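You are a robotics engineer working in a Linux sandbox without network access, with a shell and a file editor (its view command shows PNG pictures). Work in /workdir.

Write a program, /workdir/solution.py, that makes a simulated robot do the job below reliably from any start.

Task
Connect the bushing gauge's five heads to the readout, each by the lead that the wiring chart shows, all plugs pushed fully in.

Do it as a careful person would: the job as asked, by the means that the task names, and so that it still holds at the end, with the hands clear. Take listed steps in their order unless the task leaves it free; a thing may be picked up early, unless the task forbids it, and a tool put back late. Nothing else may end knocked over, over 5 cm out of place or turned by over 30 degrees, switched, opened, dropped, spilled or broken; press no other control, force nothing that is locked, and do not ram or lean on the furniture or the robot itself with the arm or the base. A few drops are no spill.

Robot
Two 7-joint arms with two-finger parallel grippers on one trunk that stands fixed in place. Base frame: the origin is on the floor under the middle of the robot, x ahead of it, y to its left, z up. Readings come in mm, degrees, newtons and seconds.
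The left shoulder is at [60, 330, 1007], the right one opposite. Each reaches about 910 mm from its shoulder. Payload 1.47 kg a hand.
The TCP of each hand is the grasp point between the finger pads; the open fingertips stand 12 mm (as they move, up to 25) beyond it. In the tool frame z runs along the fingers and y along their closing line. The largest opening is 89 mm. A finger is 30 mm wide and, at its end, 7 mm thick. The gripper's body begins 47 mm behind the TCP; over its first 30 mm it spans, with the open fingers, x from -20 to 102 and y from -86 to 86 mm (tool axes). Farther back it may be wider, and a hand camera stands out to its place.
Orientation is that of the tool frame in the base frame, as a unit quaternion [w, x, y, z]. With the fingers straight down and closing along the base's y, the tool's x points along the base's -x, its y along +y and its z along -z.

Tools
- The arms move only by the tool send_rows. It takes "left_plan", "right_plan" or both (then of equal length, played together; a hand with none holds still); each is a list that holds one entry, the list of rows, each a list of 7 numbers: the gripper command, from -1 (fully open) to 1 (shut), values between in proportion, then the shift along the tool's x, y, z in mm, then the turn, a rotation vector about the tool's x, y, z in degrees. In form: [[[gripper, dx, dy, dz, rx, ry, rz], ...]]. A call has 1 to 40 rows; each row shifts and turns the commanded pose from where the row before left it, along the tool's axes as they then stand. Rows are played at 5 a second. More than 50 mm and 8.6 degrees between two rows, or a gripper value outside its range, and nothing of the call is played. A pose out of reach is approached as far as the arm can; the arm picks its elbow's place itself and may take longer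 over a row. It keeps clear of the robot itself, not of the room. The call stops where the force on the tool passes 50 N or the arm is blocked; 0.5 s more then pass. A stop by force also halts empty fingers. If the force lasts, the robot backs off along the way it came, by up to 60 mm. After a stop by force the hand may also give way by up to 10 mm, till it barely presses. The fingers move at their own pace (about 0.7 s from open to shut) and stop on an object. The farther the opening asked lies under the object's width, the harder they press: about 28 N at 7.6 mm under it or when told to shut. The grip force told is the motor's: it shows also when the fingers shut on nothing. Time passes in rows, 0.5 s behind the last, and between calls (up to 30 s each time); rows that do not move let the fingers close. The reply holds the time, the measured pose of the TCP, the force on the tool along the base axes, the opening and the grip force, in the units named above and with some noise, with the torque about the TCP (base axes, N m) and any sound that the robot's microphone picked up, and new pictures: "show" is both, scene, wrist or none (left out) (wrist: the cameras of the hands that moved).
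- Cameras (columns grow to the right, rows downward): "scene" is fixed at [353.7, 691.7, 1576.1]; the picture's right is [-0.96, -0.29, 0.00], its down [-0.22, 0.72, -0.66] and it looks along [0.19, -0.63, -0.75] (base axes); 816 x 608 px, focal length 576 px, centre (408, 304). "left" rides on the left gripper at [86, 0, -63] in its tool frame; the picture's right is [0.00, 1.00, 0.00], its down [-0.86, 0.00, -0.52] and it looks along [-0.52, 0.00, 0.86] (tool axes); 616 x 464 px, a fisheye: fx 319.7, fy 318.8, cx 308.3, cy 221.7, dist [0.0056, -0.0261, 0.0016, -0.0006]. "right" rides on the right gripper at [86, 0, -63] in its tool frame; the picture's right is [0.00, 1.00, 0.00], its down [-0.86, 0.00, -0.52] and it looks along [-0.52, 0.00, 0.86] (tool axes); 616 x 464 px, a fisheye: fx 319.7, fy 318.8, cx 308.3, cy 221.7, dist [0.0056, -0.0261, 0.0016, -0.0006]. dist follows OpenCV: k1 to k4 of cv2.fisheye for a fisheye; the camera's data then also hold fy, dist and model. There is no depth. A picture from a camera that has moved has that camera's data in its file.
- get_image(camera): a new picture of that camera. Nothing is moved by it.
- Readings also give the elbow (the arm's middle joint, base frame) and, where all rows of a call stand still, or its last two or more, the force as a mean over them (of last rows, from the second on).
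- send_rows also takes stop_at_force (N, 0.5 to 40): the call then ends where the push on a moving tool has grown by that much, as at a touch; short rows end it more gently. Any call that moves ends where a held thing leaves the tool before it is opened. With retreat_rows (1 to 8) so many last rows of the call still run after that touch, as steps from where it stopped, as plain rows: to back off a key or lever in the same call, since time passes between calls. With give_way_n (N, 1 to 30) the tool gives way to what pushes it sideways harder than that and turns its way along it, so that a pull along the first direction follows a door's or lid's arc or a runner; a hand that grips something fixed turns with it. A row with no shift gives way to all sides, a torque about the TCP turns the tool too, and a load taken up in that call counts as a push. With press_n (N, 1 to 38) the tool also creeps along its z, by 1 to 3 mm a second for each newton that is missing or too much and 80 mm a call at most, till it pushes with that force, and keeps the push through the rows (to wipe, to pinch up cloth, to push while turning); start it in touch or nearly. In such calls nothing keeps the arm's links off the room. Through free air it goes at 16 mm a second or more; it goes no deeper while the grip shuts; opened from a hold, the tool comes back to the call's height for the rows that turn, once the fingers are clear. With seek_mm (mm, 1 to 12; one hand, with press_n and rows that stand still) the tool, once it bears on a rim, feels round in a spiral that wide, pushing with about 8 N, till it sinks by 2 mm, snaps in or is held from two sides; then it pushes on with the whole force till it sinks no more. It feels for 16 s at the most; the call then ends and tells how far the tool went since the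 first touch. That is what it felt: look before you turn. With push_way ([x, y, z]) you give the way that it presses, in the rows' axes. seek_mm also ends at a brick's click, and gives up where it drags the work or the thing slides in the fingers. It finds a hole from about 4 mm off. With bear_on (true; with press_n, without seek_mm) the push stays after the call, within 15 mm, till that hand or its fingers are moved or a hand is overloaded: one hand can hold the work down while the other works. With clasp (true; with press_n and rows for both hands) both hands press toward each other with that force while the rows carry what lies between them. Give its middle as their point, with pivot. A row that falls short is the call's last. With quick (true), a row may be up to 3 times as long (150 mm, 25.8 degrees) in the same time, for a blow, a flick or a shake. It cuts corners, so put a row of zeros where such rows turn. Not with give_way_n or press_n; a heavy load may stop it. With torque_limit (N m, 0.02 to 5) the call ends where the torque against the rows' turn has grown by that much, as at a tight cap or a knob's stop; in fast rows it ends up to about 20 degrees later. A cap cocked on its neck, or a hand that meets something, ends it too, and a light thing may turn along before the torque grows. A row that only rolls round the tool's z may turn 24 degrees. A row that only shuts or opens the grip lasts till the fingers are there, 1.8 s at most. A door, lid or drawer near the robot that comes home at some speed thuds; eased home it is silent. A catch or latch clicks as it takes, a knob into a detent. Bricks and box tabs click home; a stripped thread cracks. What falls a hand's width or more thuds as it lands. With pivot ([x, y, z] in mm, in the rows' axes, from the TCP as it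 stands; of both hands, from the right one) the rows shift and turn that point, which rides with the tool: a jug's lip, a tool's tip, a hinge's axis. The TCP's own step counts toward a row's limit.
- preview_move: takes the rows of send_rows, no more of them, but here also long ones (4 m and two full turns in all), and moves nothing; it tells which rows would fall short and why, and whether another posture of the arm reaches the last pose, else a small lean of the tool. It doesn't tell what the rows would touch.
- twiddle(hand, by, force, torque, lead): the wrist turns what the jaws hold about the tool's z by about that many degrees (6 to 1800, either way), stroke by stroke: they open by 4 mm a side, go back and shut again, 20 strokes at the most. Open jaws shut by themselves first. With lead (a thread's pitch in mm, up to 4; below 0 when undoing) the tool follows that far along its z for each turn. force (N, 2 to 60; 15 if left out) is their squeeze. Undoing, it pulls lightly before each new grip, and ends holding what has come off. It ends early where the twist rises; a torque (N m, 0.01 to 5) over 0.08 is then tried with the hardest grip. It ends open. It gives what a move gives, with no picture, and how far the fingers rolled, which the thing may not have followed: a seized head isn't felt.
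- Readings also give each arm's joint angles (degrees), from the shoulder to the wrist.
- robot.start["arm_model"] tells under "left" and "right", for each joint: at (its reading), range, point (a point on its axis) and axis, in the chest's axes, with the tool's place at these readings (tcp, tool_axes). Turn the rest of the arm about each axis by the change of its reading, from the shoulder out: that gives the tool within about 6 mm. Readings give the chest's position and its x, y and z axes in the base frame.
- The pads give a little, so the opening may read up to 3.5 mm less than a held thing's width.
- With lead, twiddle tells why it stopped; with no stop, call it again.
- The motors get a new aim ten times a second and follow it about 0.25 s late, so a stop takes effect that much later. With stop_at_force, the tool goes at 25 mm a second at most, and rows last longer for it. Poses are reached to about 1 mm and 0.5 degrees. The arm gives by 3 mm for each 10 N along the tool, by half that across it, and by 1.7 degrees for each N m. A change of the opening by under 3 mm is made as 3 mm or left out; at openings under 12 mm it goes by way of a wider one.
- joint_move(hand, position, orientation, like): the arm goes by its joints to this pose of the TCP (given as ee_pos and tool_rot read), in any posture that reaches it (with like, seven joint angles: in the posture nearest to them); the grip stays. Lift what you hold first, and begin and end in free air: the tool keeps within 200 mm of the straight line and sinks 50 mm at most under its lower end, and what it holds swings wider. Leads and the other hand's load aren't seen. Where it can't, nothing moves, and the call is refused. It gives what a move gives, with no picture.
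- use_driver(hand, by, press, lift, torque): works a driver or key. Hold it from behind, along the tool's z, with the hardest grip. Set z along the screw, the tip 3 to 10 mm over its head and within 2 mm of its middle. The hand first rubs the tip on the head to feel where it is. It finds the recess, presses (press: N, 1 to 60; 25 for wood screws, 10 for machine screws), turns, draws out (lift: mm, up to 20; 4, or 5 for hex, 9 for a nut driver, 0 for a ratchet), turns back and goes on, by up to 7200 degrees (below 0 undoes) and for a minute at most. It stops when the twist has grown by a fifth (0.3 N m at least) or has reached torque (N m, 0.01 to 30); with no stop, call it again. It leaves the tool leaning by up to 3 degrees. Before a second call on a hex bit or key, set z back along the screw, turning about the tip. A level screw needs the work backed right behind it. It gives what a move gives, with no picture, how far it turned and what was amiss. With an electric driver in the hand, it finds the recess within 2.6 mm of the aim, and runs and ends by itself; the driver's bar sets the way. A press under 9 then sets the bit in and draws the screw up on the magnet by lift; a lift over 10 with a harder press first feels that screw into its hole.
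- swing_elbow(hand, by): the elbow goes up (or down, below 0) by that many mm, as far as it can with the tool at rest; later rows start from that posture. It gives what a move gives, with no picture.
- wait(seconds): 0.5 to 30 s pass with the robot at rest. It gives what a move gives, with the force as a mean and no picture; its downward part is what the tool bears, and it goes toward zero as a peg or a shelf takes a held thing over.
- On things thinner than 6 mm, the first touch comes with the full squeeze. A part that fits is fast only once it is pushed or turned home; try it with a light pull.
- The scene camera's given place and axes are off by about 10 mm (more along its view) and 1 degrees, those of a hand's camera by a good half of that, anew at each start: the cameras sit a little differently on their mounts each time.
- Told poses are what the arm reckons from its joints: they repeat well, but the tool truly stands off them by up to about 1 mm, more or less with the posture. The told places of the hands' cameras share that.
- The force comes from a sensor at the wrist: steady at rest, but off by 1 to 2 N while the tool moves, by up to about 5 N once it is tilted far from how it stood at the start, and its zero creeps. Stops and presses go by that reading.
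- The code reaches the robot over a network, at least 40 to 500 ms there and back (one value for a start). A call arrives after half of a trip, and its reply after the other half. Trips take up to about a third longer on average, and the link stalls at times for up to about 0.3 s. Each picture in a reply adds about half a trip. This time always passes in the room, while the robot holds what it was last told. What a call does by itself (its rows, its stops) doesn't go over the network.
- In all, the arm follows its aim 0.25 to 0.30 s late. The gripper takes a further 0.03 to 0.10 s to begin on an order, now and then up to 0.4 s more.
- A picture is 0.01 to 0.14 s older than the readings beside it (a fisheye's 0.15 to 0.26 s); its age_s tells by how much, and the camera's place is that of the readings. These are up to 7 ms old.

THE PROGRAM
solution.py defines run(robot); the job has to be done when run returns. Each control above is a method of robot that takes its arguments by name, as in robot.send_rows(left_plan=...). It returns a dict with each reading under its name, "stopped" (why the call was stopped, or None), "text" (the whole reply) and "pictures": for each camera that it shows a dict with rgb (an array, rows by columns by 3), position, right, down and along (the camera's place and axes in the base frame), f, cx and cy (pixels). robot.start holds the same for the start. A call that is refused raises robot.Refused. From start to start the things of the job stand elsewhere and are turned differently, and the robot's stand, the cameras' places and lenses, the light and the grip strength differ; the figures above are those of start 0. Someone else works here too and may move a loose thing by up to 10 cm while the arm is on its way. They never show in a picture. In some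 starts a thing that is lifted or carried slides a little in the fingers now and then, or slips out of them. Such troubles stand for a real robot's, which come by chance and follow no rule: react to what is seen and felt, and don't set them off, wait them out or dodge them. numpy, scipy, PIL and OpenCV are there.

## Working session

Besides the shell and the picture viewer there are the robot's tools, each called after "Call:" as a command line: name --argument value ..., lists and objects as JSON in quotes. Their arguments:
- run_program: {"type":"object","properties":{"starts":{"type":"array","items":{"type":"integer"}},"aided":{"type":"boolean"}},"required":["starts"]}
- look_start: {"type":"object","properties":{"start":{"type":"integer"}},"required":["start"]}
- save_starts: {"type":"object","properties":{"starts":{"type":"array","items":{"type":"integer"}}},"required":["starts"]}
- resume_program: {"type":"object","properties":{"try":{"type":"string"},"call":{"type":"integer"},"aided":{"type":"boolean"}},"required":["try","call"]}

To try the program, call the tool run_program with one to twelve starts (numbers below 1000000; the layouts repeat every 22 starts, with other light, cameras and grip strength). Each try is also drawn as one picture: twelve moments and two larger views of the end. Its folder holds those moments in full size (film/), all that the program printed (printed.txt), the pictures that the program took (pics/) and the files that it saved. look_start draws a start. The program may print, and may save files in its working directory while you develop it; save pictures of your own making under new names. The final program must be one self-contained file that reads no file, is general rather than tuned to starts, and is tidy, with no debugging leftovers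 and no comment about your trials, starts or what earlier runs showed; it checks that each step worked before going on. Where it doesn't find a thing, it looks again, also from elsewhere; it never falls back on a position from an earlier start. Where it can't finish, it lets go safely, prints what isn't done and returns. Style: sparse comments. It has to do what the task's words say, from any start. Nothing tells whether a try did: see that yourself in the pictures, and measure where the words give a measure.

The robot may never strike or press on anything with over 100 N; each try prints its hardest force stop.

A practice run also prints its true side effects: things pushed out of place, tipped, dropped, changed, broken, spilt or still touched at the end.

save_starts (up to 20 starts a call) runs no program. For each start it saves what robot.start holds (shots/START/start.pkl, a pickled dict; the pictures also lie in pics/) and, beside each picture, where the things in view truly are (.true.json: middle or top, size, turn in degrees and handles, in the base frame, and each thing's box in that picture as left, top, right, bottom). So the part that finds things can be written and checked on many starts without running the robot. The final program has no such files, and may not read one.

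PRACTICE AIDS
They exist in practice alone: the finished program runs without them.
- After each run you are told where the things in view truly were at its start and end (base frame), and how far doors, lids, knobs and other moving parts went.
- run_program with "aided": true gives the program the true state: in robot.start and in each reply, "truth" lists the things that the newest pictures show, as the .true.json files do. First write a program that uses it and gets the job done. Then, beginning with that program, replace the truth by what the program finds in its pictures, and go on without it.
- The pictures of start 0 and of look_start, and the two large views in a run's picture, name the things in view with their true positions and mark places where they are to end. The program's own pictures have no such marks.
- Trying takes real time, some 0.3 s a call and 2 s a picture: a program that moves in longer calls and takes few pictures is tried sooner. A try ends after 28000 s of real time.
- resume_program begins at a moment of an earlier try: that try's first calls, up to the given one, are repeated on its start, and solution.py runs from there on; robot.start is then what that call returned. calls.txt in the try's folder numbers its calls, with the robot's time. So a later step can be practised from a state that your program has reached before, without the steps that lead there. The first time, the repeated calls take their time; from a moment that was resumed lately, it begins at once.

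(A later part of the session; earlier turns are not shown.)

```bash
cd /workdir && cat parts/p5.py
```

```text
# ---------------------------------------------------------------- one box and its hand

def first_success(action, choices):
    """Try action on each of choices until it works."""
    for choice in choices[:-1]:
        with contextlib.suppress(Failure):
            return action(choice)
        dbg('   FAILED', action, choice)  #DBG
    return action(choices[-1])


class Station:
    """A hand and the box whose sockets it serves."""

    # camera places: out from the box, outward along it, up; then yaw and pitch
    CALIBRATION_VIEWS = ((170, 0, 65, 0, 45), (190, 70, 100, 0, 22), (140, 0, 170, 0, 0),
                         (145, -130, 100, 42, 22), (115, -115, 150, 70, 0))
    OVERVIEWS = ((220, 70, 260), (150, 220, 240), (170, -80, 240), (90, 0, 240))
    CARRY_HEIGHT = 85.0
    SNAG = 4.0  # a caught cord must stop the hand before it can pull a seated plug out
    TRIES = 12

    def __init__(self, hand, name):
        self.hand, self.name = hand, name
        self.panel = self.words = self.bench = None
        self.sockets = {}  # by the lead's colour
        self.loose = {}  # the plugs last seen on the bench, by colour
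        self.tries = dict.fromkeys(COLOURS, 0)
        self.fumbles = dict.fromkeys(COLOURS, 0)  # failed tries in a row
        self.flush = {}  # the gap that each plug showed when it had just been pushed home
        self.misses = []  # places where a pinch of a cord has failed
        self.held = None  # the middle of the held plug, in tool axes
        self.taken = None  # the grasp by which that plug was taken

    def point(self, out, outward, up):
        return self.panel.point(out, -self.hand.outward * outward, up)

    def outwardness(self, point):
        return (self.panel.centre - point) @ self.panel.right * self.hand.outward

    def home(self, colour):
        """A plug as it stands when it is fully in this colour's socket."""
        socket = self.panel.sockets[self.sockets[colour]]
        return Plug(colour, socket - BARREL_HALF * self.panel.inward, self.panel.yaw)

    def pending(self):
        return [colour for colour in self.sockets if (self.name, colour) not in self.bench.seated]

    def to_do(self):
        return [colour for colour in self.pending() if self.tries[colour] < self.TRIES]

    # ------------------------------------------------------------ measuring

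    def locate(self, eye, accept):
        """Find the box from eye, measure its sockets and the camera's mount, and read its labels."""
        hand = self.hand
        hand.reset_at(*hand.camera_at(np.array(eye, float), 0, 29), hand.LOOKING_AHEAD)
        self.panel = next(filter(accept, find_panels(hand.look())), None)
        if self.panel is None:
            raise Failure(f"the {self.name} was not found")
        pictures = [hand.look(hand.camera_at(self.point(*place), self.panel.yaw + hand.outward * yaw, pitch)).picture
                    for *place, yaw, pitch in self.CALIBRATION_VIEWS]
        self.panel, hand.mount = fit_panel(pictures, self.panel)
        self.words = read_labels(View(pictures[0], hand.mount), self.panel)

    def stand_at(self, place):
        hand = self.hand
        position, axes = hand.camera_at(self.point(*place), self.panel.yaw + 10 * hand.outward)
        if np.linalg.norm(hand.position - position) > 5:
            hand.reset_at(position, axes)

    def stand_by(self):
        self.stand_at(self.OVERVIEWS[0])

    def overview(self, place, **options):
        self.stand_at(place)
        middle = self.point(90, place[1], 0)
        return Plan(self.hand.look(), self.bench, middle, self.panel.yaw, 720, 320, 1.0, **options)

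    def feel_bench(self, place):
        """Touch the bench where it is bare, to learn its height as this arm reckons it."""
        hand, bench = self.hand, self.bench
        plan = self.overview(place)
        room = plan.room(plan.others(None) > 0.5)
        cost = np.linalg.norm(plan.points - self.point(120, 120, 0), axis=2) + 20 * (35 - room).clip(0)
        cost[bench.ahead_of_boxes(plan.points) < 80] = np.inf
        spot = plan.points[np.unravel_index(cost.argmin(), cost.shape)]
        grasp = Grasp(Plug(None, spot, self.panel.yaw + 90 * hand.outward), offset=0)
        hand.grip = hand.command_for(WIDE)
        hand.go(grasp.pose(100), grasp.pose(25))
        hand.move(grasp.pose(9), step=5, stop_at_force=5)
        touched = hand.touch(-16 * UP)
        height = hand.position[2] - FINGER_REACH
        hand.shift(60 * UP, step=15)
        dbg('   bench', round(bench.height, 1), round(height, 1), spot.round())  #DBG
        if not touched or abs(height - bench.height) > 5:
            raise Failure("the bench was not felt where it was seen")
        bench.height = height
        self.panel = Panel([*self.panel.centre[:2], height + SOCKET_HEIGHT], self.panel.yaw)

    # ------------------------------------------------------------ finding

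    def own_plug(self, plan, colour):
        """This side's plug of a lead, if the plan shows it."""
        plugs = plan.plugs(colour)[:2]
        if len(plugs) == 1 and all(plug.colour != colour for plug in self.bench.seated.values()):
            points_inward = plugs[0].axis @ self.panel.right * self.hand.outward > 0
            if points_inward and self.outwardness(plugs[0].centre) < -125:
                return None
        return max(plugs, key=lambda plug: self.outwardness(plug.centre), default=None)

    def survey(self):
        """Find this side's loose plugs, from further places if some are not seen at once."""
        self.loose = {}
        for place in self.OVERVIEWS:
            missing = [colour for colour in self.to_do() if colour not in self.loose]
            if not missing:
                break
            with contextlib.suppress(Failure):
                plan = self.overview(place)
                plugs = (self.own_plug(plan, colour) for colour in missing)
                self.loose.update({plug.colour: plug for plug in plugs if plug})
        self.stand_by()

    def study(self, plug):
        """Look down on a plug; returns it as it lies now, and the plan of its surroundings."""
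        hand, bench = self.hand, self.bench
        for _ in range(3):
            ahead = bench.ahead_of_boxes(plug.centre)
            yaw = hand.outward * np.clip(hand.outward * hand.reachable_yaw(plug.yaw), 70, 130)
            eye = plug.centre - self.panel.inward * (np.clip(ahead, 45, 190) - ahead) - 35 * heading(yaw) + 205 * UP
            plan = Plan(hand.look(hand.camera_at(eye, yaw)), bench, plug.centre, 0, 300, 300, 0.8)
            found = min(plan.plugs(plug.colour), key=lambda p: np.linalg.norm(p.centre - plug.centre), default=None)
            if found is None:
                break
            if np.linalg.norm(found.centre - plug.centre) < 30:
                return found, plan
            plug = found
        raise Failure(f"the {plug.colour} plug is not where it was seen")

    def close_up(self, view, plug):
        """The plug as a picture from close by shows it: unchanged if it is hidden, None if it is gone."""
        plan = Plan(view, self.bench, plug.centre, plug.yaw, 120, 140, 0.5)
        barrel = plug.outline(view.position, plan.rays, BARREL_RADIUS, -BARREL_HALF, BARREL_HALF) > 0
        if (plan.seen & (plan.others(plug.colour) < 0.5))[barrel].mean() < 0.6:
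            dbg('    close hidden')  #DBG
            return plug
        found = plan.refit(plug, blurs=(4.0, 2.0, 0.8))
        dbg('    close', found and (np.round(plug.local(found.centre), 1), round(wrap(found.yaw - plug.yaw), 1), round(found.misfit, 2)))  #DBG
        return found

    def vanishing_point(self, colour):
        """Where the cord of a lead whose plug is not seen passes out of sight."""
        plan = self.overview(self.OVERVIEWS[0], level=CORD_THICKNESS / 2)
        cord = ndimage.binary_opening(plan.shares[colour] > 0.5, disc(1))
        if not cord.any():
            raise Failure(f"the {colour} lead is not in sight")
        points = plan.points[cord]
        hidden = plan.room(~plan.seen)[cord] < 6
        return points[np.argmax(self.outwardness(points) + 250 * hidden)]

    # ------------------------------------------------------------ picking up

    def grip(self, grasp):
        """Lower the open fingers and shut them. Returns how far short of the grasp they stopped."""
        hand = self.hand
        if hand.move(grasp.pose(6), step=5, stop_at_force=5):
            raise Failure("the fingers met something on their way down")
        short = 0.0
        if hand.move(grasp.pose(0 if grasp.raised == grasp.tips > 0 else -4), step=0.8, stop_at_force=3):
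            short = float((grasp.position - hand.position) @ grasp.axes[:, 2])
            if short > 6:
                raise Failure("the fingers landed on something")
            # the lower of two leaning fingers lifts as they shut, so the hand follows it down
            hand.shift((1.5 if abs(grasp.lean) > 12 else -0.5) * grasp.axes[:, 2], settle=0)
        hand.open_to(0)
        dbg('    grip short', round(short, 1), hand.read('opening'), hand.read('force'))  #DBG
        self.held = hand.axes.T @ (grasp.plug.centre + min(short, 0) * UP - hand.position) * [1, 0, 1]
        return short

    def holds_barrel(self):
        return 11.5 < self.hand.read("opening") < 14.5

    def carried_to(self, centre, axes):
        """The pose that brings the middle of the held plug to centre."""
        return centre - axes @ self.held, axes

    def held_at(self, height=None):
        centre = self.hand.position + self.hand.axes @ self.held
        return centre if height is None else np.array([*centre[:2], self.bench.height + height])

    def aim(self, grasp, *way):
        """Look from just above a grasp and line up with the plug. Returns the new grasp and how far off the old was."""
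        hand, plug = self.hand, grasp.plug
        hand.grip = hand.command_for(grasp.opening)
        seen = self.close_up(hand.look(*way, grasp.pose(40)), plug)
        mismatch = plug.mismatch(seen) if seen else np.inf  # grows if the plug is propped up on a cord
        if mismatch > 12:
            raise Failure(f"the {plug.colour} plug has moved")
        along, _ = plug.local(seen.centre)
        grasp = grasp.on(Plug(plug.colour, seen.centre - 0.5 * along * plug.axis, seen.yaw))
        if grasp.clearance(self.bench) < -2:
            raise Failure(f"there is no room for the hand at the {plug.colour} plug")
        hand.go(grasp.pose(22))
        return grasp, mismatch

    def pick_up(self, grasp, clutter):
        """Take a lying plug in a firm, level grip."""
        hand = self.hand
        grasp, mismatch = self.aim(grasp, grasp.pose(100))
        short = self.grip(grasp)
        if not 4 < hand.read("opening") < 22:
            raise Failure(f"the fingers missed the {grasp.plug.colour} plug")
        self.taken = grasp
        if grasp.firm and short < 2 and mismatch < 3.5 and self.holds_barrel():
            return
        spot = clear_spot(clutter, grasp.plug, self.bench, 90 * hand.outward)
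        if abs(grasp.lean) > 17:
            hand.shift(-16 * unit(grasp.axes[:, 2] * [1, 1, 0]) + 2.5 * UP, step=4)
        self.regrip(spot)

    def lay_down(self, grasp, height, **options):
        """Carry the held plug at that height to the place of a grasp, set it down and open the fingers."""
        hand, spot = self.hand, grasp.plug.centre
        over = np.array([*spot[:2], self.bench.height + height])
        hand.go(self.carried_to(self.held_at(height), hand.axes), self.carried_to(over, hand.axes),
                self.carried_to(over, grasp.axes), self.carried_to(spot + 8 * UP, grasp.axes), step=12, **options)
        hand.touch(-14 * UP, force=2.5)
        hand.shift(0.6 * UP, settle=0)
        hand.open_to(grasp.opening)
        self.taken = None

    def regrip(self, spot):
        """Lay the held plug on a clear spot and take it again, deep between upright fingers."""
        dbg('   regrip at', spot.centre.round(1), round(spot.yaw))  #DBG
        self.lay_down(Grasp(spot), 26, stop_at_force=self.SNAG)
        seen = self.close_up(self.hand.look(), spot)
        if seen:
            grasp = Grasp(Plug(spot.colour, spot.centre + spot.local(seen.centre)[0] * spot.axis, spot.yaw))
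        else:  # the fingers hide it or shade it
            grasp, _ = self.aim(Grasp(spot))
        if self.grip(grasp) > 2 or not self.holds_barrel():
            raise Failure(f"the grip on the {spot.colour} plug is not firm")
        self.taken = grasp

    def roll(self, position, axes, stroke):
        """Roll a plug under the shut fingertips."""
        hand = self.hand
        dbg('   roll', position.round(), stroke.round())  #DBG
        hand.grip = hand.command_for(0)
        hand.go((position + 100 * UP, hand.axes), (position + 100 * UP, axes), (position + 72 * UP, axes))
        if not hand.move((position + 6 * UP, axes), step=5, stop_at_force=5) and hand.touch(-11 * UP):
            hand.shift(-0.7 * UP)
            hand.shift(stroke, step=2.5, stop_at_force=8)
        hand.shift(100 * UP, step=15)

    def tug(self, colour, end):
        """Draw a lead's loose end into the open by its cord."""
        hand, bench = self.hand, self.bench
        ahead = bench.ahead_of_boxes(end)
        eye = end - self.panel.inward * (np.clip(ahead + 60, 140, 230) - ahead) + 220 * UP
        hand.rise(bench.height + 150)
        view = hand.look(hand.camera_at(eye, self.panel.yaw))
        plan = Plan(view, bench, end, self.panel.yaw, 600, 400, 0.8, level=CORD_THICKNESS / 2)
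        grasp, way = choose_pinch(plan, colour, end, bench, self.misses)
        along = -(max(40, 0.3 * np.linalg.norm(grasp.plug.centre - end)) + 5 * self.tries[colour]) * way
        out = -self.panel.inward * np.clip(130 - bench.ahead_of_boxes(grasp.plug.centre + along), -90, 90)
        dbg('   tug', colour, end.round(), grasp.plug.centre.round(), round(grasp.plug.yaw), out.round(), along.round())  #DBG
        hand.grip = hand.command_for(grasp.opening)
        hand.go(grasp.pose(110), grasp.pose(22))
        self.grip(grasp)
        if not 0.8 < hand.read("opening") < 11:
            self.misses.append(grasp.plug.centre)
            raise Failure(f"the fingers missed the {colour} cord")
        for leg in (14 * UP, out, along, -8 * UP):
            hand.shift(leg, step=3, stop_at_force=5)
        self.let_go()

    def let_go(self):
        """Set down whatever the hand holds, and back away."""
        hand, taken, self.taken = self.hand, self.taken, None
        if taken and hand.read("opening") > 4 and self.held_at()[2] > self.bench.height + 14:
            height = self.held_at()[2] - self.bench.height
            with contextlib.suppress(Failure):
                near = np.linalg.norm(self.held_at(BARREL_RADIUS) - taken.plug.centre) < 20
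                self.lay_down(taken, height if near or height < 30 else self.CARRY_HEIGHT)
        if hand.read("opening") < NARROW - 2:
            hand.open_to(NARROW)
        hand.shift(-50 * hand.axes[:, 2], step=15)

    # ------------------------------------------------------------ plugging in

    def before(self, home, short, up=0.0):
        """The pose that holds the plug that far short of home."""
        return self.carried_to(home.centre - short * home.axis + up * UP, attitude(home.yaw))

    def short_of(self, home):
        return float((home.centre - self.held_at()) @ home.axis)

    def plug_in(self, home):
        hand, pin = self.hand, PIN_END - BARREL_HALF
        hand.go(self.carried_to(self.held_at(self.CARRY_HEIGHT), hand.axes),
                self.before(home, pin + 27, self.CARRY_HEIGHT - SOCKET_HEIGHT),
                self.before(home, pin + 18, 12), self.before(home, pin + 12),
                step=20, settle=2, stop_at_force=self.SNAG)
        hand.look()  #DBG
        dbg('    standoff', self.held.round(1))  #DBG
        if not self.holds_barrel():
            raise Failure(f"the {home.colour} plug has slid in the fingers")
        hand.move(self.before(home, -4), step=0.8, stop_at_force=4)
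        if not self.push_home(home):
            hand.shift(-22 * home.axis, step=3)
            raise Failure(f"the {home.colour} plug did not snap in")
        self.taken = None
        self.fumbles[home.colour] = 0
        self.bench.seated[self.name, home.colour] = home
        hand.open_to(WIDE)
        hand.shift(60 * UP, step=15)

    def push_home(self, home):
        """Push the held plug, whose pin is at the socket, ever harder. Returns whether it snapped in."""
        hand, first, snapped = self.hand, self.short_of(home), False
        dbg('    first touch', round(first, 1), (hand.position - self.before(home, 0)[0])[1:].round(1))  #DBG
        for force in (12, 22, 30):
            borne = np.clip(-hand.read("force") @ home.axis - 3, 0, force - 3)
            hand.touch((10 + force / 2.6) * home.axis, force=float(force - borne), step=1.0)
            dbg('    push', force, round(first - self.short_of(home), 1), (hand.position - self.before(home, 0)[0])[1:].round(1), hand.read('force'), hand.heard_snap())  #DBG
            snapped = snapped or hand.heard_snap()
            if snapped and force > 12:
                break
            if not snapped and force == 12 and first > 5 and first - self.short_of(home) < 1.5:
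                hand.send(hand.still(3), press_n=12, seek_mm=5, push_way=[-1, 0, 0])
                dbg('    seek', round(first - self.short_of(home), 1), (hand.position - self.before(home, 0)[0])[1:].round(1), hand.heard_snap(), str(hand.reply['stopped'])[:80])  #DBG
                snapped = hand.heard_snap()
                if not snapped and first - self.short_of(home) < 2.5:
                    break
        return snapped

    def connect(self, colour):
        """Plug in this side's end of a lead, or else make it easier to get at."""
        self.tries[colour] += 1
        dbg('==', self.name, colour, self.hand.reply['t'], 'try', self.tries[colour], 'missing', set(self.to_do()) - set(self.loose))  #DBG
        if colour not in self.loose:
            return self.tug(colour, self.vanishing_point(colour))
        plug = self.loose[colour]
        self.fumbles[colour] += 1
        for _ in range(4 if self.fumbles[colour] <= 2 else 0):
            plug, plan = self.study(plug)
            clutter = Clutter(plan, plug)
            grasp, roll = choose_grasp(clutter, plug, self.bench), choose_roll(plug, self.bench)
            if grasp:
                self.pick_up(grasp, clutter)
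                return self.plug_in(self.home(colour))
            wedged = self.bench.box_distance(plug.centre) < 14  # so short a roll is apt to spring back
            if not roll or wedged and self.tries[colour] % 2:
                break
            self.roll(*roll)
        self.fumbles[colour] = 0
        return self.tug(colour, plug.centre)

    # ------------------------------------------------------------ checking

    def gaps(self):
        """How far each plug that is seen at its socket stands out of it."""
        gaps = {}
        for outward in (0, 50, -50):
            missing = [colour for colour in self.sockets if colour not in self.pending() and colour not in gaps]
            if not missing:
                break
            self.stand_at((70, outward, 225))
            plan = Plan(self.hand.look(), self.bench, self.point(55, 0, 0), self.panel.yaw, 260, 110, 0.6,
                        level=SOCKET_HEIGHT)
            for colour in missing:
                home = self.home(colour)
                plug = plan.fit(lambda x: Plug(colour, home.centre - x[0] * home.axis + x[1] * self.panel.right,
                                               home.yaw), [1, 0], blurs=(4.0, 2.0, 0.8))
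                dbg('    inspect', colour, plug and (np.round(home.local(plug.centre), 1), round(plug.misfit, 2)))  #DBG
                if plug and abs(home.local(plug.centre)[1]) < 4 and -12 < home.local(plug.centre)[0] < 4:
                    gap = -home.local(plug.centre)[0]
                    gaps[colour] = gap - self.flush.setdefault(colour, min(gap, 1.0))
        return gaps

    def rework(self, colour, gap, draw_out):
        """Take hold of a plug that stands out of its socket; push it in, or draw it out onto the bench."""
        hand, home = self.hand, self.home(colour)
        dbg('   push again', colour, round(gap, 1), draw_out)  #DBG
        grasp = Grasp(Plug(colour, home.centre - gap * home.axis, home.yaw))
        hand.grip = hand.command_for(WIDE)
        hand.go(grasp.pose(80), grasp.pose(22))
        if not hand.move(grasp.pose(0), step=3, stop_at_force=4):
            hand.open_to(0)
            if self.holds_barrel() and draw_out:
                hand.shift(-75 * home.axis, step=3)
                hand.touch(-SOCKET_HEIGHT * UP, step=2)
            elif self.holds_barrel():
                hand.touch(22 * home.axis, force=25, step=1.0)
            hand.open_to(WIDE)
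        hand.shift(60 * UP, step=15)

    def verify(self):
        """Look at the sockets and rework what stands out. What is not fully in then counts as loose again."""
        gaps = self.gaps()
        for draw_out, limit in ((False, 1.3), (True, 2.5)):
            proud = {colour: gap for colour, gap in gaps.items() if gap > limit}
            for colour, gap in proud.items():
                with contextlib.suppress(Failure):
                    self.rework(colour, gap, draw_out)
            if proud:
                gaps = self.gaps()
        for colour in self.sockets:
            if gaps.get(colour, np.inf) > 2.5:
                self.bench.seated.pop((self.name, colour), None)
        self.stand_by()
```

```bash
cd /workdir && cat parts/p6.py parts/p2b.py
```

```text
# ---------------------------------------------------------------- the job

# camera places: out from the readout, to the right, up; then pitch
CHART_VIEWS = ((50, -120, 250, 45), (70, -160, 260, 45), (50, -70, 250, 45), (110, -140, 290, 43), (90, -200, 260, 45),
               (90, -20, 270, 45))
LEAD_SPAN = 550.0  # how far a loose end can lie from the bend in front of the seated end


def harm(first, later):
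    """How much plugging in one end, (station, colour), would hinder the later pick-up of another."""
    station, home = first[0], first[0].home(first[1])
    centre = later[0].loose[later[1]].centre
    ahead = station.bench.ahead_of_boxes(centre)
    near_box, near_edge = ahead < 60, ahead > Bench.FRONT - 60
    cramped = station.bench.box_distance(centre) < 40
    if first[1] == later[1]:
        drag = np.linalg.norm(home.centre - 75 * home.axis - centre) - LEAD_SPAN
        return (0.015 + 0.03 * near_box) * max(drag, 0) + near_edge * (0.5 + 0.005 * max(-drag, 0))
    beside = station.outwardness(centre) - station.outwardness(home.centre)
    if ahead < 90 and abs(beside) < 50:
        return 8.0 if near_box else 2.0
    if later[0] is not station:
        return 0.0
    crosses = station.outwardness(home.centre) > station.outwardness(station.home(later[1]).centre)
    return 0.2 * crosses + 1.0 * (beside < 45) + 0.15 * (near_box or near_edge) + 2.0 * cramped


def next_end(stations):
    """The (station, colour) that begins the order of work with the least harm."""
    ends = [(station, colour) for station in stations for colour in station.to_do()]
    rounds = [station.tries[colour] // 3 for station, colour in ends]
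    ends = [end for end, turn in zip(ends, rounds) if turn == min(rounds)]
    unseen = [(station, colour) for station, colour in ends if colour not in station.loose]
    if unseen:
        return unseen[0]
    harms = np.array([[harm(first, later) for later in ends] for first in ends])
    best = {(): (0.0, None)}
    for count in range(1, len(ends) + 1):
        for group in itertools.combinations(range(len(ends)), count):
            rests = ((k, [other for other in group if other != k]) for k in group)
            best[group] = min((harms[k, rest].sum() + best[tuple(rest)][0], k) for k, rest in rests)
    dbg('   order harm', round(best[tuple(range(len(ends)))][0], 2), [(s.name[0], c, s.loose[c].centre[:2].round().tolist(), round(s.loose[c].yaw)) for s, c in ends])  #DBG
    return ends[best[tuple(range(len(ends)))][1]]


def read_wiring(gauge, readout):
    """Read the chart from several places, until two readings agree."""
    hand, readings = readout.hand, []
    hand.rise(BENCH_HEIGHT + 260)
    for *place, pitch in CHART_VIEWS:
        view = hand.look(hand.camera_at(readout.panel.point(*place), readout.panel.yaw, pitch))
        with contextlib.suppress(Failure):
            readings.append(read_chart(view, gauge.words, readout.words))
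            if readings.count(readings[-1]) == 2:
                return readings[-1]
    raise Failure("the wiring chart could not be read")


def prepare(gauge, readout):
    """Measure both boxes and the bench, and read which socket each lead belongs in."""
    readout.hand.park()
    first_success(lambda eye: gauge.locate(eye, lambda panel: panel.centre[1] > 50),
                  [(370, 200, 930), (400, 280, 920), (400, 120, 920)])
    gauge.hand.park()
    eyes = [gauge.panel.point(*place) for place in ((260, 310, 140), (210, 360, 130), (220, 270, 120))]
    first_success(lambda eye: readout.locate(eye, lambda panel: gauge.outwardness(panel.centre) < -240), eyes)
    wiring, seated = read_wiring(gauge, readout), {}
    for side, station in ((1, readout), (0, gauge)):
        station.bench = Bench([gauge.panel, readout.panel], station.panel.centre[2] - SOCKET_HEIGHT, seated)
        station.sockets = {colour: sockets[side] for colour, sockets in wiring.items()}
        first_success(station.feel_bench, station.OVERVIEWS)
        station.stand_by()


def connect_all(stations):
    while any(station.to_do() for station in stations):
        for station in stations:
            station.survey()
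        station, colour = next_end(stations)
        try:
            station.connect(colour)
        except Failure as failure:
            dbg('   FAILED', failure)  #DBG
            print(f"Trying again: {failure}.")
            station.let_go()
        station.verify()


def run(robot):
    stations = [Station(Hand(robot, "left"), "gauge"), Station(Hand(robot, "right"), "readout")]
    try:
        prepare(*stations)
        for _ in range(3):
            connect_all(stations)
            for station in stations:
                station.verify()
            if not any(station.to_do() for station in stations):
                break
    except Failure as failure:
        dbg('   STOPPED', failure)  #DBG
        print(f"Stopped: {failure}.")
    for station in stations:
        with contextlib.suppress(Failure):
            station.let_go()
            station.hand.park()
    undone = [f"the {colour} lead at the {station.name}" for station in stations
              for colour in (station.pending() if station.sockets else COLOURS)]
    print(f"Not plugged in: {', '.join(undone)}." if undone else "All five leads are connected.")


# ---------------------------------------------------------------- grasps

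GRIP_OFFSET = -8.0  # fingers this far back on the barrel stay clear of the box when the plug is home
FINGER_HALF_WIDTH = 15.0
FINGER_THICKNESS = 7.0
WIDE, NARROW = 22.0, 18.0


def hand_hull(opening):
    """Points on the outside of the gripper, in tool axes."""
    back = np.arange(0.0, 73.0, 4.0)
    half = opening / 2 + np.interp(back, [0, 55, 59, 72], [FINGER_THICKNESS, 37, 47, 52])
    fingers = [(x, side * y, FINGER_REACH - b) for b, y in zip(back, half) for side in (-1, 1) for x in (-15, 0, 15)]
    body = [(x, side * y, -45) for x, y in ((-20, 45), (20, 45), (60, 30), (102, 28)) for side in (-1, 0, 1)]
    return np.array(fingers + body)


class Grasp:
    """A pose for the open fingers round a lying plug. The hand may lean aside, or stay above a cord."""

    def __init__(self, plug, offset=GRIP_OFFSET, lean=0.0, opening=WIDE, raised=0.0):
        self.plug, self.offset, self.lean, self.opening, self.raised = plug, offset, lean, opening, raised
        self.axes = attitude(plug.yaw, 0, lean)
        self.tips = max(raised, (opening / 2 + FINGER_THICKNESS) * abs(np.sin(np.radians(lean))))
        depth = (BARREL_RADIUS - self.tips) / np.cos(np.radians(lean))
        self.position = plug.centre + offset * plug.axis + (depth - FINGER_REACH) * self.axes[:, 2]
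        self.firm = depth > 4.5 and abs(offset - GRIP_OFFSET) < 3

    def on(self, plug):
        return Grasp(plug, self.offset, self.lean, self.opening, self.raised)

    def pose(self, back=0.0):
        return self.position - back * self.axes[:, 2], self.axes

    def clearance(self, bench):
        hull = self.position + hand_hull(self.opening) @ self.axes.T
        way_in = hull[:6] - np.arange(5, 50, 5)[:, None, None] * self.axes[:, 2]
        return bench.clearance(np.concatenate([hull, way_in.reshape(-1, 3)]))

    def footprint(self, inner=BARREL_RADIUS + 1.5):
        """Points on the level of the plug that the fingers land on and sweep over."""
        along = self.offset + np.arange(-FINGER_HALF_WIDTH - 1, FINGER_HALF_WIDTH + 2)
        across = np.arange(inner, self.opening / 2 + FINGER_THICKNESS + 1.5)
        across = np.r_[-across, across]
        return self.plug.centre + along[:, None, None] * self.plug.axis + across[:, None] * heading(self.plug.yaw + 90)


class Clutter:
    """What lies round a plug: cords, other plugs, and cords that cross over it."""

    def __init__(self, plan, plug):
        self.plan = plan
        along, across = plug.local(plan.points)
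        itself = (along > -50) & (along < PIN_END + 4) & (np.abs(across) < BARREL_RADIUS + 4)
        self.cords = np.maximum(plan.others(plug.colour), plan.shares[plug.colour] * ~itself) > 0.5
        self.cords &= ~((along > BARREL_HALF - 2) & (along < PIN_END + 4) & (np.abs(across) < 4))
        self.plugs = np.zeros_like(self.cords)
        for colour in COLOURS:
            for other in plan.plugs(colour):
                if np.linalg.norm(other.centre - plug.centre) > 10:
                    self.plugs |= other.distance(plan.points) < 0
        on_top = self.cords & (along > BOOT_END) & (along < BARREL_HALF) & (np.abs(across) < 4)
        self.crossing = np.zeros_like(self.cords)
        if on_top.sum() * plan.step ** 2 > 12:
            self.crossing = self.cords & (ndimage.distance_transform_edt(~on_top) * plan.step < 25)

    def area(self, layer, points):
        return float(self.plan.at(layer, points).sum())


def least_lean(plug, offset, opening, bench, limit):
    """The most upright grasp that keeps the hand off the boxes and the seated plugs, or None."""
    for lean in sorted(np.arange(-limit, limit + 1, 2.5), key=abs):
        grasp = Grasp(plug, offset, lean, opening)
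        if grasp.clearance(bench) > (3 if abs(lean) < 15 else 1.5):
            return grasp
    return None


def choose_grasp(clutter, plug, bench):
    """The best way to take hold of a lying plug, or None."""
    options = []
    for offset, opening in itertools.product((GRIP_OFFSET, -4, -12, 0, -16, 5, -20, 10, 15, 19), (WIDE, NARROW)):
        grasp = least_lean(plug, offset, opening, bench, 10 if opening == WIDE else 22.5)
        if grasp is None:
            continue
        footprint = grasp.footprint()
        cost = 0.1 * abs(offset - GRIP_OFFSET) + 0.005 * grasp.lean ** 2 + 0.1 * (WIDE - opening)
        cost += 0.5 * clutter.area(clutter.plugs, footprint) + 0.2 * clutter.area(clutter.crossing, grasp.footprint(1))
        cords = clutter.area(clutter.cords, footprint)
        if cords > 6:
            if abs(grasp.lean) > 10:
                continue
            cost += 2 + 0.002 * cords
            grasp = Grasp(plug, offset, grasp.lean, opening, CORD_THICKNESS)
        options.append((cost, grasp))
    cost, grasp = min(options, key=lambda option: option[0], default=(np.inf, None))
    if grasp: dbg('   grasp', plug.centre.round(1), round(plug.yaw), 'cost', round(cost, 1), 'off', grasp.offset, 'lean', grasp.lean, grasp.opening, grasp.raised)  #DBG
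    return grasp if cost < 15 else None


def choose_roll(plug, bench):
    """Where shut fingertips can roll a plug away from a box: their pose and their stroke, or None."""
    ways = [heading(bench.panels[0].yaw + turn) for turn in (180, 90, -90)]
    way = max(ways, key=lambda way: bench.box_distance(plug.centre + 10 * way))
    distance = bench.box_distance(plug.centre)
    if distance > 65 or abs(way @ plug.axis) > 0.75:
        return None
    axes = attitude(yaw_of(-way))
    for lead in np.arange(-11.0, 14.5, 0.5):
        position = plug.centre + lead * way + (BARREL_RADIUS + FINGER_REACH) * UP
        stroke = 2 * (FINGER_HALF_WIDTH + 2 - lead) * way  # a rolling barrel goes half as far as the fingers
        hull = position + hand_hull(0) @ axes.T
        if bench.clearance(hull + np.linspace(0, 1, 6)[:, None, None] * stroke) > np.clip(distance - 7, 1, 4):
            return position, axes, stroke
    return None


def choose_pinch(plan, colour, end, bench, misses):
    """A clear place to pinch a lead's cord near its loose end, and the way along the cord to that end."""
    own = plan.shares[colour]
    inside = ndimage.distance_transform_edt(own > 0.5) * plan.step
    from_barrel = ndimage.distance_transform_edt(np.pad(inside < 5, 1))[1:-1, 1:-1] * plan.step
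    middle = (inside > 1.2) & (inside > ndimage.maximum_filter(inside, 5) - 0.3) & (from_barrel > 25)
    middle &= (np.linalg.norm(plan.points - end, axis=2) < 300) & (bench.ahead_of_boxes(plan.points) < bench.FRONT - 15)
    others = np.maximum(plan.others(colour), from_barrel < 8)
    ways = np.array([heading(yaw) for yaw in range(0, 180, 6)])
    options = []
    for point in plan.points[middle][::max(1, middle.sum() // 80)]:
        straight = plan.at(own, point + np.arange(-14, 15, 2)[:, None, None] * ways).mean(0)
        way = ways[straight.argmax()] * np.copysign(1, ways[straight.argmax()] @ (end - point))
        for turn in (0, 180):
            stand_in = Plug(colour, [*point[:2], bench.height + BARREL_RADIUS], yaw_of(way) + turn)
            grasp = least_lean(stand_in, 0, NARROW, bench, 5)
            if grasp and straight.max() > 0.7:
                cost = 0.03 * np.linalg.norm(point - end) + 0.005 * turn
                cost += 3 * sum(np.linalg.norm(point - miss) < 25 for miss in misses)
                cost += 0.03 * (plan.at(others, grasp.footprint(0)).sum() + plan.at(own, grasp.footprint()).sum())
                options.append((cost, grasp, way))
    if not options:
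        raise Failure(f"the {colour} cord cannot be pinched")
    return min(options, key=lambda option: option[0])[1:]


def clear_spot(clutter, plug, bench, natural_yaw):
    """A place nearby where the plug can lie free, so that upright fingers get a firm grip."""
    plan = clutter.plan
    room = plan.room(clutter.cords | clutter.plugs)
    spots = []
    for turn in (0, -20, 20, -40, 40):
        yaw = plug.yaw + turn
        centres = grid(plug.centre, heading(yaw), heading(yaw + 90), 180, 220, 5).reshape(-1, 3)
        centres = centres[(bench.box_distance(centres) > 50) & (bench.ahead_of_boxes(centres) < bench.FRONT - 30)]
        free = plan.at(room, centres[:, None] + np.arange(-30, 21, 5)[:, None] * heading(yaw)).min(1)
        shift = centres - plug.centre
        cost = (0.02 * np.linalg.norm(shift, axis=1) + 0.02 * (shift @ plug.axis).clip(0) + 0.02 * abs(turn)
                + 0.005 * abs(wrap(yaw - natural_yaw)) + 0.3 * (28 - free).clip(0) + 0.5 * (20 - free).clip(0)
                + 0.05 * (bench.ahead_of_boxes(centres) - bench.FRONT + 70).clip(0))
        spots += [(c, centre, yaw) for c, centre in zip(cost, centres)]
    for _, centre, yaw in sorted(spots, key=lambda spot: spot[0]):
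        spot = Plug(plug.colour, centre, yaw)
        if Grasp(spot).clearance(bench) > 8:
            return spot
    raise Failure(f"there is no clear place for the {plug.colour} plug")
```

```bash
cd /workdir && cat parts/p4.py; grep -n "passed its limit" runs/033_start10/log.txt | cut -c1-400; ls runs/033_start10; cat pt.py res.py
```

```text
# ---------------------------------------------------------------- motion

class Hand:
    """One arm with its gripper and camera."""

    CAMERA = np.array([86.0, 0.0, -63.0])
    LOOKING_DOWN = [-55, 25, 85, 112, -25, 70, -137]  # postures that keep the wrist well bent
    LOOKING_AHEAD = [-45, 45, 80, 125, -80, 55, -100]
    PARKED = {"left": (500.0, 400.0, 980.0), "right": (500.0, -260.0, 980.0)}  # a wall stands close on the right

    def __init__(self, robot, side):
        self.robot, self.side = robot, side
        self.outward = 1 if side == "left" else -1
        self.mount = np.zeros(6)
        self.take(robot.start)
        self.grip = self.command_for(self.read("opening"))

    def read(self, name):
        return np.asarray(self.reply[f"{self.side}_{name}"], float)

    def take(self, reply):
        self.reply = reply
        print(self.side, reply['t'], *self.read('joint angles'), *self.read('elbow'), *self.read('ee_pos'), file=open('joints.txt', 'a'))  #DBG
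        self.position = self.read("ee_pos")
        self.axes = Rotation.from_quat(np.roll(self.read("tool_rot"), -1)).as_matrix()

    @staticmethod
    def command_for(opening):
        return float(np.clip(1 - 2 * opening / MAX_OPENING, -1, 1))

    def reachable_yaw(self, yaw):
        """The yaw counted the way that this wrist can turn."""
        return self.outward * ((self.outward * yaw + 40) % 360 - 40)

    def send(self, rows, **options):
        try:
            self.take(self.robot.send_rows(**{f"{self.side}_plan": [rows]}, **options))
        except self.robot.Refused as refusal:
            raise Failure(f"a move of the {self.side} hand was refused: {refusal}") from refusal
        return self.reply["stopped"]

    def heard_snap(self):
        return "snap" in self.reply["text"]

    def still(self, count):
        return [[self.grip, 0, 0, 0, 0, 0, 0] for _ in range(count)]

    def rows_to(self, poses, step):
        rows, position, axes = [], self.position, self.axes
        for goal, goal_axes in poses:
            start, end = (self.reachable_yaw(yaw_of(a[:, 1]) - 90) for a in (axes, goal_axes))
            tilts = [Rotation.from_euler("z", -yaw, degrees=True) * Rotation.from_matrix(a)
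                     for yaw, a in ((start, axes), (end, goal_axes))]
            tilt = (tilts[0].inv() * tilts[1]).as_rotvec(degrees=True)
            count = int(max(np.linalg.norm(goal - position) / step, (abs(end - start) + np.linalg.norm(tilt)) / 8)) + 1
            shift = (goal - position) / count
            for share in np.arange(1, count + 1) / count:
                turned = (Rotation.from_euler("z", start + share * (end - start), degrees=True) * tilts[0]
                          * Rotation.from_rotvec(share * tilt, degrees=True)).as_matrix()
                turn = Rotation.from_matrix(axes.T @ turned).as_rotvec(degrees=True)
                rows.append([self.grip, *map(float, axes.T @ shift), *map(float, turn)])
                axes = turned
            position = goal
        return rows

    def move(self, *poses, step=40.0, settle=1, **options):
        """Go straight through poses (position, axes). Returns why the hand was stopped, if it was."""
        rows = self.rows_to(poses, step) + self.still(settle)
        for first in range(0, len(rows), 40):
            last = first + 40 >= len(rows)
            if self.send(rows[first:first + 40], **{k: v for k, v in options.items() if last or k != "show"}):
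                break
        dbg('      mv', self.side[0], self.reply['t'], poses[-1][0].round(1), (self.position - poses[-1][0]).round(1), self.read('force'), self.read('opening'), self.read('joint angles')[-1], (self.reply['stopped'] or '')[:90], 'SNAP' if 'snap' in self.reply['text'] else '')  #DBG
        return self.reply["stopped"]

    def go(self, *poses, **options):
        """Move through free air and make sure that the hand arrived."""
        position, axes = poses[-1]
        for way in (poses, poses[-1:]):
            if self.move(*way, **options):
                raise Failure(f"the {self.side} hand was {self.reply['stopped']}")
            askew = np.degrees(Rotation.from_matrix(self.axes.T @ axes).magnitude())
            if np.linalg.norm(self.position - position) < 4 and askew < 2.3:
                return
        raise Failure(f"the {self.side} hand did not reach {np.round(position)}")

    def shift(self, by, **options):
        return self.move((self.position + by, self.axes), **options)

    def touch(self, by, force=3.0, step=0.8):
        """Creep on until something pushes back. Returns whether it did."""
        return bool(self.shift(by, step=step, stop_at_force=force))

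    def look(self, *poses):
        """A picture from the last of poses, or from here."""
        if self.move(*(poses or [(self.position, self.axes)]), settle=3, show="wrist"):
            raise Failure(f"the {self.side} hand was {self.reply['stopped']}")
        return View(self.reply["pictures"][self.side], self.mount)

    def camera_at(self, position, yaw, pitch=0.0):
        axes = attitude(yaw, pitch)
        return position - axes @ self.CAMERA, axes

    def open_to(self, opening):
        self.grip = self.command_for(opening)
        self.send(self.still(2))
        dbg('      grip', self.reply['t'], opening, self.read('opening'), self.read('finger_force'), self.read('force'))  #DBG

    def rise(self, height):
        """Go straight up clear of the sockets, then on up to that height within easy reach."""
        x, y, z = self.position
        if z < height:
            clear = np.clip(BENCH_HEIGHT + 120, z, height)
            self.move((np.array([x, y, clear]), self.axes), (np.array([min(x, 580), y, height]), self.axes))

    def swing_to(self, position, axes, posture):
        """Move by the joints to a pose, in the posture nearest to the given one. Returns whether it arrived."""
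        turn = np.roll(Rotation.from_matrix(axes).as_quat(), 1)
        try:
            self.take(self.robot.joint_move(hand=self.side, position=position.tolist(), orientation=turn.tolist(),
                                            like=posture))
        except self.robot.Refused as refusal:  #DBG
            dbg('   JOINT MOVE REFUSED', refusal)  #DBG
            return False  #DBG
        except self.robot.Refused:
            return False
        dbg('      jm', self.reply['t'], self.position, self.reply['stopped'], self.read('joint angles'), self.read('elbow'))  #DBG
        return not self.reply["stopped"]

    def reset_at(self, position, axes, posture=LOOKING_DOWN):
        """Go as near as it can to a pose high above the bench, and stand there with the elbow out."""
        self.rise(BENCH_HEIGHT + 220)
        if not self.swing_to(position, axes, posture):
            self.move((position, axes))
            self.swing_to(self.position, self.axes, posture)

    def park(self):
        self.reset_at(np.array(self.PARKED[self.side]), attitude(10 * self.outward))
816:      mv r 1080.2 [ 654.9 -224.1  942.8] [-135.4  283.8   11.3] [-2.3 -5.6 -0.3] 17.6 -35.6 stopped in row 4 (left hand): the force on the tool passed its limit at 68 N (the readings 
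824:      jm 1085.1 [552.4  25.1 965.5] stopped (left hand): the force on the tool passed its limit at 50 N (the readings are from after the stop) (hand on the other arm); the commanded pose is now the measured one [  1.7  38.1  54.   79.  -37.6  80.3 -53.3] [ 264.1 -282.  1218.9]
calls.txt
film
film.png
joints.txt
log.txt
pics
printed.txt
solution.py
"""pt.py RUN t0 t1 side [cols scale]: montage of pictures taken between two times (debug build)"""
import sys,glob,json,cv2,re,numpy as np
from mont import mont
d,t0,t1,side=sys.argv[1],float(sys.argv[2]),float(sys.argv[3]),sys.argv[4]
J=[l.split() for l in open(d+'/joints.txt')]
J=[(float(w[1]),np.array([float(x) for x in w[12:15]])) for w in J if w[0]==side]
ims=[];k=0
for p in sorted(glob.glob(f'{d}/pics/*_{side}.png')):
    j=json.load(open(p[:-3]+'json'))
    r,dn,al=(np.array(j[x]) for x in ('right','down','along'))
    x=-0.857*dn-0.515*al; z=-0.515*dn+0.857*al
    tcp=np.array(j['position'])-86*x+63*z
    m=[i for i in range(k,len(J)) if np.linalg.norm(J[i][1]-tcp)<1.5]
    if not m: continue
    k=m[0]+1; t=J[m[0]][0]
    if t0<=t<=t1:
        i=cv2.imread(p); cv2.putText(i,f'{p.split("/")[-1][:-4]} {t}',(150,455),0,0.7,(0,0,255),2); ims.append(i)
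print(len(ims))
mont(ims[:12],int(sys.argv[5]) if len(sys.argv)>5 else 3,'v/a.png',float(sys.argv[6]) if len(sys.argv)>6 else 1)
"""res.py RUN TIME: writes parts/x2.py with the state at TIME, prints the call to resume from"""
import sys,re,numpy as np
d,T=sys.argv[1],float(sys.argv[2])
log=open(d+'/log.txt').read()
fits=[[float(x) for x in m.split()] for m in re.findall(r'fit \[(.*?)\]',log,re.S)]
f=[[x for x in fits if x[7]>50][-1],[x for x in fits if x[7]<50][-1]]
H=[float(x) for x in re.findall(r'   bench \S+ (\S+)',log)][-2:][::-1]
seated=[];cur=None
for l in log.splitlines():
    if l.startswith('=='):
        w=l.split()
        if float(w[3])>=T-0.01: break
        cur=(w[1],w[2])
    if re.match(r'    (push|seek) .*True',l): seated.append(cur)
open('parts/x2.py','w').write(f'''
def prepare(gauge, readout):
    seated={{}}
    for s,f,h,k in zip((gauge,readout),{f},{H},([0,1,2,3,4],[1,3,0,4,2])):
        s.hand.mount=np.array(f[:6]); s.panel=Panel([f[6],f[7],h+SOCKET_HEIGHT],f[9]); s.sockets=dict(zip(['yellow','red','blue','white','green'],k))
    for s,h in zip((gauge,readout),{H}):
        s.bench=Bench([gauge.panel,readout.panel],h,seated)
        for n,c in {seated}:
            if n==s.name: seated[n,c]=s.home(c)
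        if {sys.argv[3:]}:
            for c in COLOURS:
                if s.name[0]+'-'+c not in {sys.argv[3:]}: s.tries[c]=99
''')
print(max(int(l.split()[0]) for l in open(d+'/calls.txt') if float(l.split()[1])<=T+0.06), seated)
```

```bash
cd /workdir && cat parts/p2.py
```

```text
# ---------------------------------------------------------------- leads

HUES = {"red": (335, 25), "yellow": (30, 72), "green": (85, 168), "blue": (190, 250)}
CHROMA = {"red": 1.9, "yellow": 2.0, "green": 0.95, "blue": 1.45}  # in units of the bench's brightness


def ramp(x, low, high):
    return np.clip((x - low) / (high - low), 0, 1)


def colour_shares(rgb, ground):
    """For each lead colour, how much each pixel shows it against the colour of the ground."""
    balanced = (rgb / ground).astype(np.float32)
    headroom = np.clip(250 / ground.max(-1), 1.15, 2.1)  # contrasts shrink in a bright picture
    hue, saturation, value = cv2.split(cv2.cvtColor(balanced, cv2.COLOR_RGB2HSV))
    vivid = ramp(saturation, 0.16, 0.3)
    shares = {"white": ramp((balanced.min(-1) - 1) / (headroom - 1), 0.27, 0.82) * (1 - vivid)}
    for name, (low, high) in HUES.items():
        strength = ramp(saturation * value / (CHROMA[name] * headroom), 0.07, 0.24)
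        shares[name] = strength * vivid * ((hue - low) % 360 <= (high - low) % 360)
    return shares


class Plug:
    """A plug: the middle of its barrel and the way that its pin points."""

    def __init__(self, colour, centre, yaw):
        self.colour, self.centre, self.yaw = colour, np.asarray(centre, float), yaw
        self.axis = heading(yaw)
        self.misfit = 0.0

    def local(self, points):
        """Level coordinates along and across the plug."""
        return (points - self.centre) @ self.axis, (points - self.centre) @ heading(self.yaw + 90)

    def mismatch(self, other):
        """How far the ends of this barrel lie from those of another."""
        return max(np.linalg.norm(self.centre - other.centre + end * (self.axis - other.axis))
                   for end in (-BARREL_HALF, BARREL_HALF))

    def distance(self, points):
        """Distance from the plug's surface, taken as a cylinder from boot to pin."""
        offset = points - self.centre
        station = np.clip(offset @ self.axis, BOOT_END, PIN_END - BARREL_RADIUS)
        return np.linalg.norm(offset - station[..., None] * self.axis, axis=-1) - BARREL_RADIUS

    def outline(self, eye, rays, radius, start, end):
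        """How far inside a cylinder on the plug's axis each ray passes."""
        offset = eye - self.centre
        along, offset_along = rays @ self.axis, offset @ self.axis
        across, offset_across = rays - along[..., None] * self.axis, offset - offset_along * self.axis
        slant = np.sqrt(1 - along ** 2)
        nearest = -(across @ offset_across) / slant ** 2
        miss = np.linalg.norm(offset_across + nearest[..., None] * across, axis=-1)
        station = offset_along + nearest * along
        chord = np.sqrt(np.maximum(radius ** 2 - miss ** 2, 0)) * np.abs(along)
        return np.minimum(radius - miss, chord + slant * np.minimum(station - start, end - station))

    def painted(self, eye, rays, blur):
        """How much of the lead's colour each ray would meet."""
        barrel, boot, cord = (ramp(self.outline(eye, rays, *part), -blur, blur) for part in (
            (BARREL_RADIUS + 0.5, -BARREL_HALF, BARREL_HALF), (4.0, BOOT_END, -BARREL_HALF), (2.3, -60, BOOT_END)))
        if (eye - self.centre) @ self.axis < -BARREL_HALF:
            return np.maximum(cord, barrel * (1 - boot))
        return np.maximum(barrel, cord * (1 - boot))


class Bench:
    """The bench top, the boxes on it and the plugs that are seated in them."""

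    BOX_HALF_WIDTH, BOX_DEPTH, BOX_HEIGHT = 125.0, 165.0, 72.0
    FRONT = 245.0  # from the boxes to the bench's edge

    def __init__(self, panels, height, seated):
        self.panels, self.height, self.seated = panels, height, seated

    def ahead_of_boxes(self, points):
        return (self.panels[0].centre - points) @ self.panels[0].inward

    def box_distance(self, points):
        """Distance from the nearest box."""
        above = (points[..., 2] - self.height - self.BOX_HEIGHT).clip(0)
        distances = []
        for panel in self.panels:
            offset = points - panel.point(-self.BOX_DEPTH / 2)
            distances.append(np.hypot((np.abs(offset @ panel.inward) - self.BOX_DEPTH / 2).clip(0),
                                      (np.abs(offset @ panel.right) - self.BOX_HALF_WIDTH).clip(0)))
        return np.hypot(np.min(distances, axis=0), above)

    def clearance(self, points):
        return min([self.box_distance(points).min()] + [plug.distance(points).min() for plug in self.seated.values()])

    def in_sight(self, eye, points):
        """Where points over the bench are hidden neither by a box nor by a seated plug."""
        climb = (eye - points) / (eye[2] - points[..., 2:])
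        free = self.ahead_of_boxes(points) < self.FRONT
        for rise in (-7, 15, 40, 64, 110):
            ground = (points + climb * rise) * [1, 1, 0]
            free &= self.box_distance(ground) > 2
        for plug in self.seated.values():
            free &= plug.outline(eye, unit(points - eye), BARREL_RADIUS + 2, BOOT_END, BARREL_HALF + 2) < 0
        return free


class Plan:
    """A picture laid out on a level above the bench, with the leads' colours picked out."""

    def __init__(self, view, bench, centre, yaw, width, depth, step, level=BARREL_RADIUS):
        self.view, self.step = view, step
        centre = np.array([centre[0], centre[1], bench.height + level])
        self.points = grid(centre, heading(yaw - 90), -heading(yaw), width, depth, step)
        self.rays = unit(self.points - view.position)
        self.rgb = view.sample(self.points)
        self.seen = self.rgb.max(2) > 0
        if level < SOCKET_HEIGHT:
            self.seen &= bench.in_sight(view.position, self.points)
        else:
            self.seen &= bench.box_distance(self.points) > 4
        lit = self.rgb[self.seen & (self.rgb.max(2) > 30)]
        if len(lit) < 100:
            raise Failure("the bench is not in view")
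        ground = np.median(lit, axis=0) + 1
        relative = self.rgb / ground
        grey = np.where(self.seen & (relative.max(2) > 0.45), relative.min(2), 1).astype(np.float32)
        coarse = ndimage.percentile_filter(grey[::int(4 / step), ::int(4 / step)], 45, 13)
        ground = ground * cv2.resize(cv2.blur(coarse, (5, 5)), grey.shape[::-1]).clip(0.6, 1.6)[..., None]
        self.shares = {name: share * self.seen for name, share in colour_shares(self.rgb, ground).items()}
        self.dark = ramp((self.rgb / ground).max(2), 0.75, 0.4) * self.seen

    def at(self, layer, points):
        """A layer's values at points on the plan's level; 0 off the plan."""
        origin = self.points[0, 0]
        axes = np.array([self.points[1, 0] - origin, self.points[0, 1] - origin]) / self.step ** 2
        cells = np.moveaxis((points - origin) @ axes.T, -1, 0)
        return ndimage.map_coordinates(layer.astype(np.float32), cells, order=1)

    def others(self, colour):
        return np.max([share for name, share in self.shares.items() if name != colour], axis=0)

    def room(self, taken):
        """The distance from each place to the nearest that is taken or not seen."""
        return ndimage.distance_transform_edt(np.pad(self.seen & ~taken, 1))[1:-1, 1:-1] * self.step

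    def tail(self, plug):
        """How clearly a black boot and a cord follow on the barrel's rear end."""
        boot = self.at(self.dark, plug.centre - np.arange(18, 26)[:, None] * plug.axis).mean()
        ways = np.array([heading(plug.yaw + bend) for bend in range(-30, 31, 6)])
        cords = plug.centre + BOOT_END * plug.axis - np.arange(5, 30)[:, None, None] * ways
        return boot + self.at(self.shares[plug.colour], cords).mean(0).max()

    def fit(self, placed, start, blurs=(2.0, 0.8)):
        """The plug placed(x) that matches the picture best, or None."""
        x, plug = np.array(start, float), placed(start)
        own, covered = self.shares[plug.colour], self.others(plug.colour)
        for blur in blurs:
            along, across = plug.local(self.points)
            near = (np.abs(along + 4) < 33) & (np.abs(across) < 14) & self.seen
            if near.sum() * self.step ** 2 < 500:
                return None
            rays, shown, weight = self.rays[near], own[near], 1 - 0.8 * covered[near]
            fit = least_squares(lambda x: weight * (placed(x).painted(self.view.position, rays, blur) - shown),
                                x, max_nfev=15, xtol=1e-5)
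            x, plug = fit.x, placed(fit.x)
        painted = plug.painted(self.view.position, rays, blur)
        plug.misfit = float((fit.fun ** 2).sum() / (weight ** 2 * painted).sum().clip(1))
        return plug if (painted * shown).sum() * self.step ** 2 > 150 and plug.misfit < 0.4 else None

    def refit(self, plug, **options):
        """A lying plug moved and turned to where the picture shows it, or None."""
        return self.fit(lambda x: Plug(plug.colour, [x[0], x[1], plug.centre[2]], 3 * x[2]),
                        [*plug.centre[:2], plug.yaw / 3], **options)

    def plugs(self, colour):
        """The plugs of this colour that lie on the bench, best match first."""
        own = self.shares[colour].astype(np.float32)
        filled = cv2.morphologyEx(own, cv2.MORPH_CLOSE, disc(4 / self.step))
        thick = cv2.morphologyEx((filled > 0.5).astype(np.uint8), cv2.MORPH_OPEN, disc(4.5 / self.step))
        labels, count = ndimage.label(thick)
        found = []
        for k in range(1, count + 1):
            blob = self.points[labels == k]
            if not 120 < len(blob) * self.step ** 2 < 1500:
                continue
            yaw = yaw_of(np.linalg.eigh(np.cov(blob[:, :2].T))[1][:, 1])
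            fits = [plug for plug in (self.refit(Plug(colour, blob.mean(0), yaw + turn)) for turn in (0, 180)) if plug]
            found += sorted(fits, key=lambda plug: plug.misfit - 0.2 * self.tail(plug))[:1]
            dbg('     ', colour, [(p.centre[:2].round(1).tolist(), round(wrap(p.yaw), 1), round(p.misfit, 2), round(float(self.tail(p)), 2)) for p in fits])  #DBG
        return sorted(found, key=lambda plug: plug.misfit)
```

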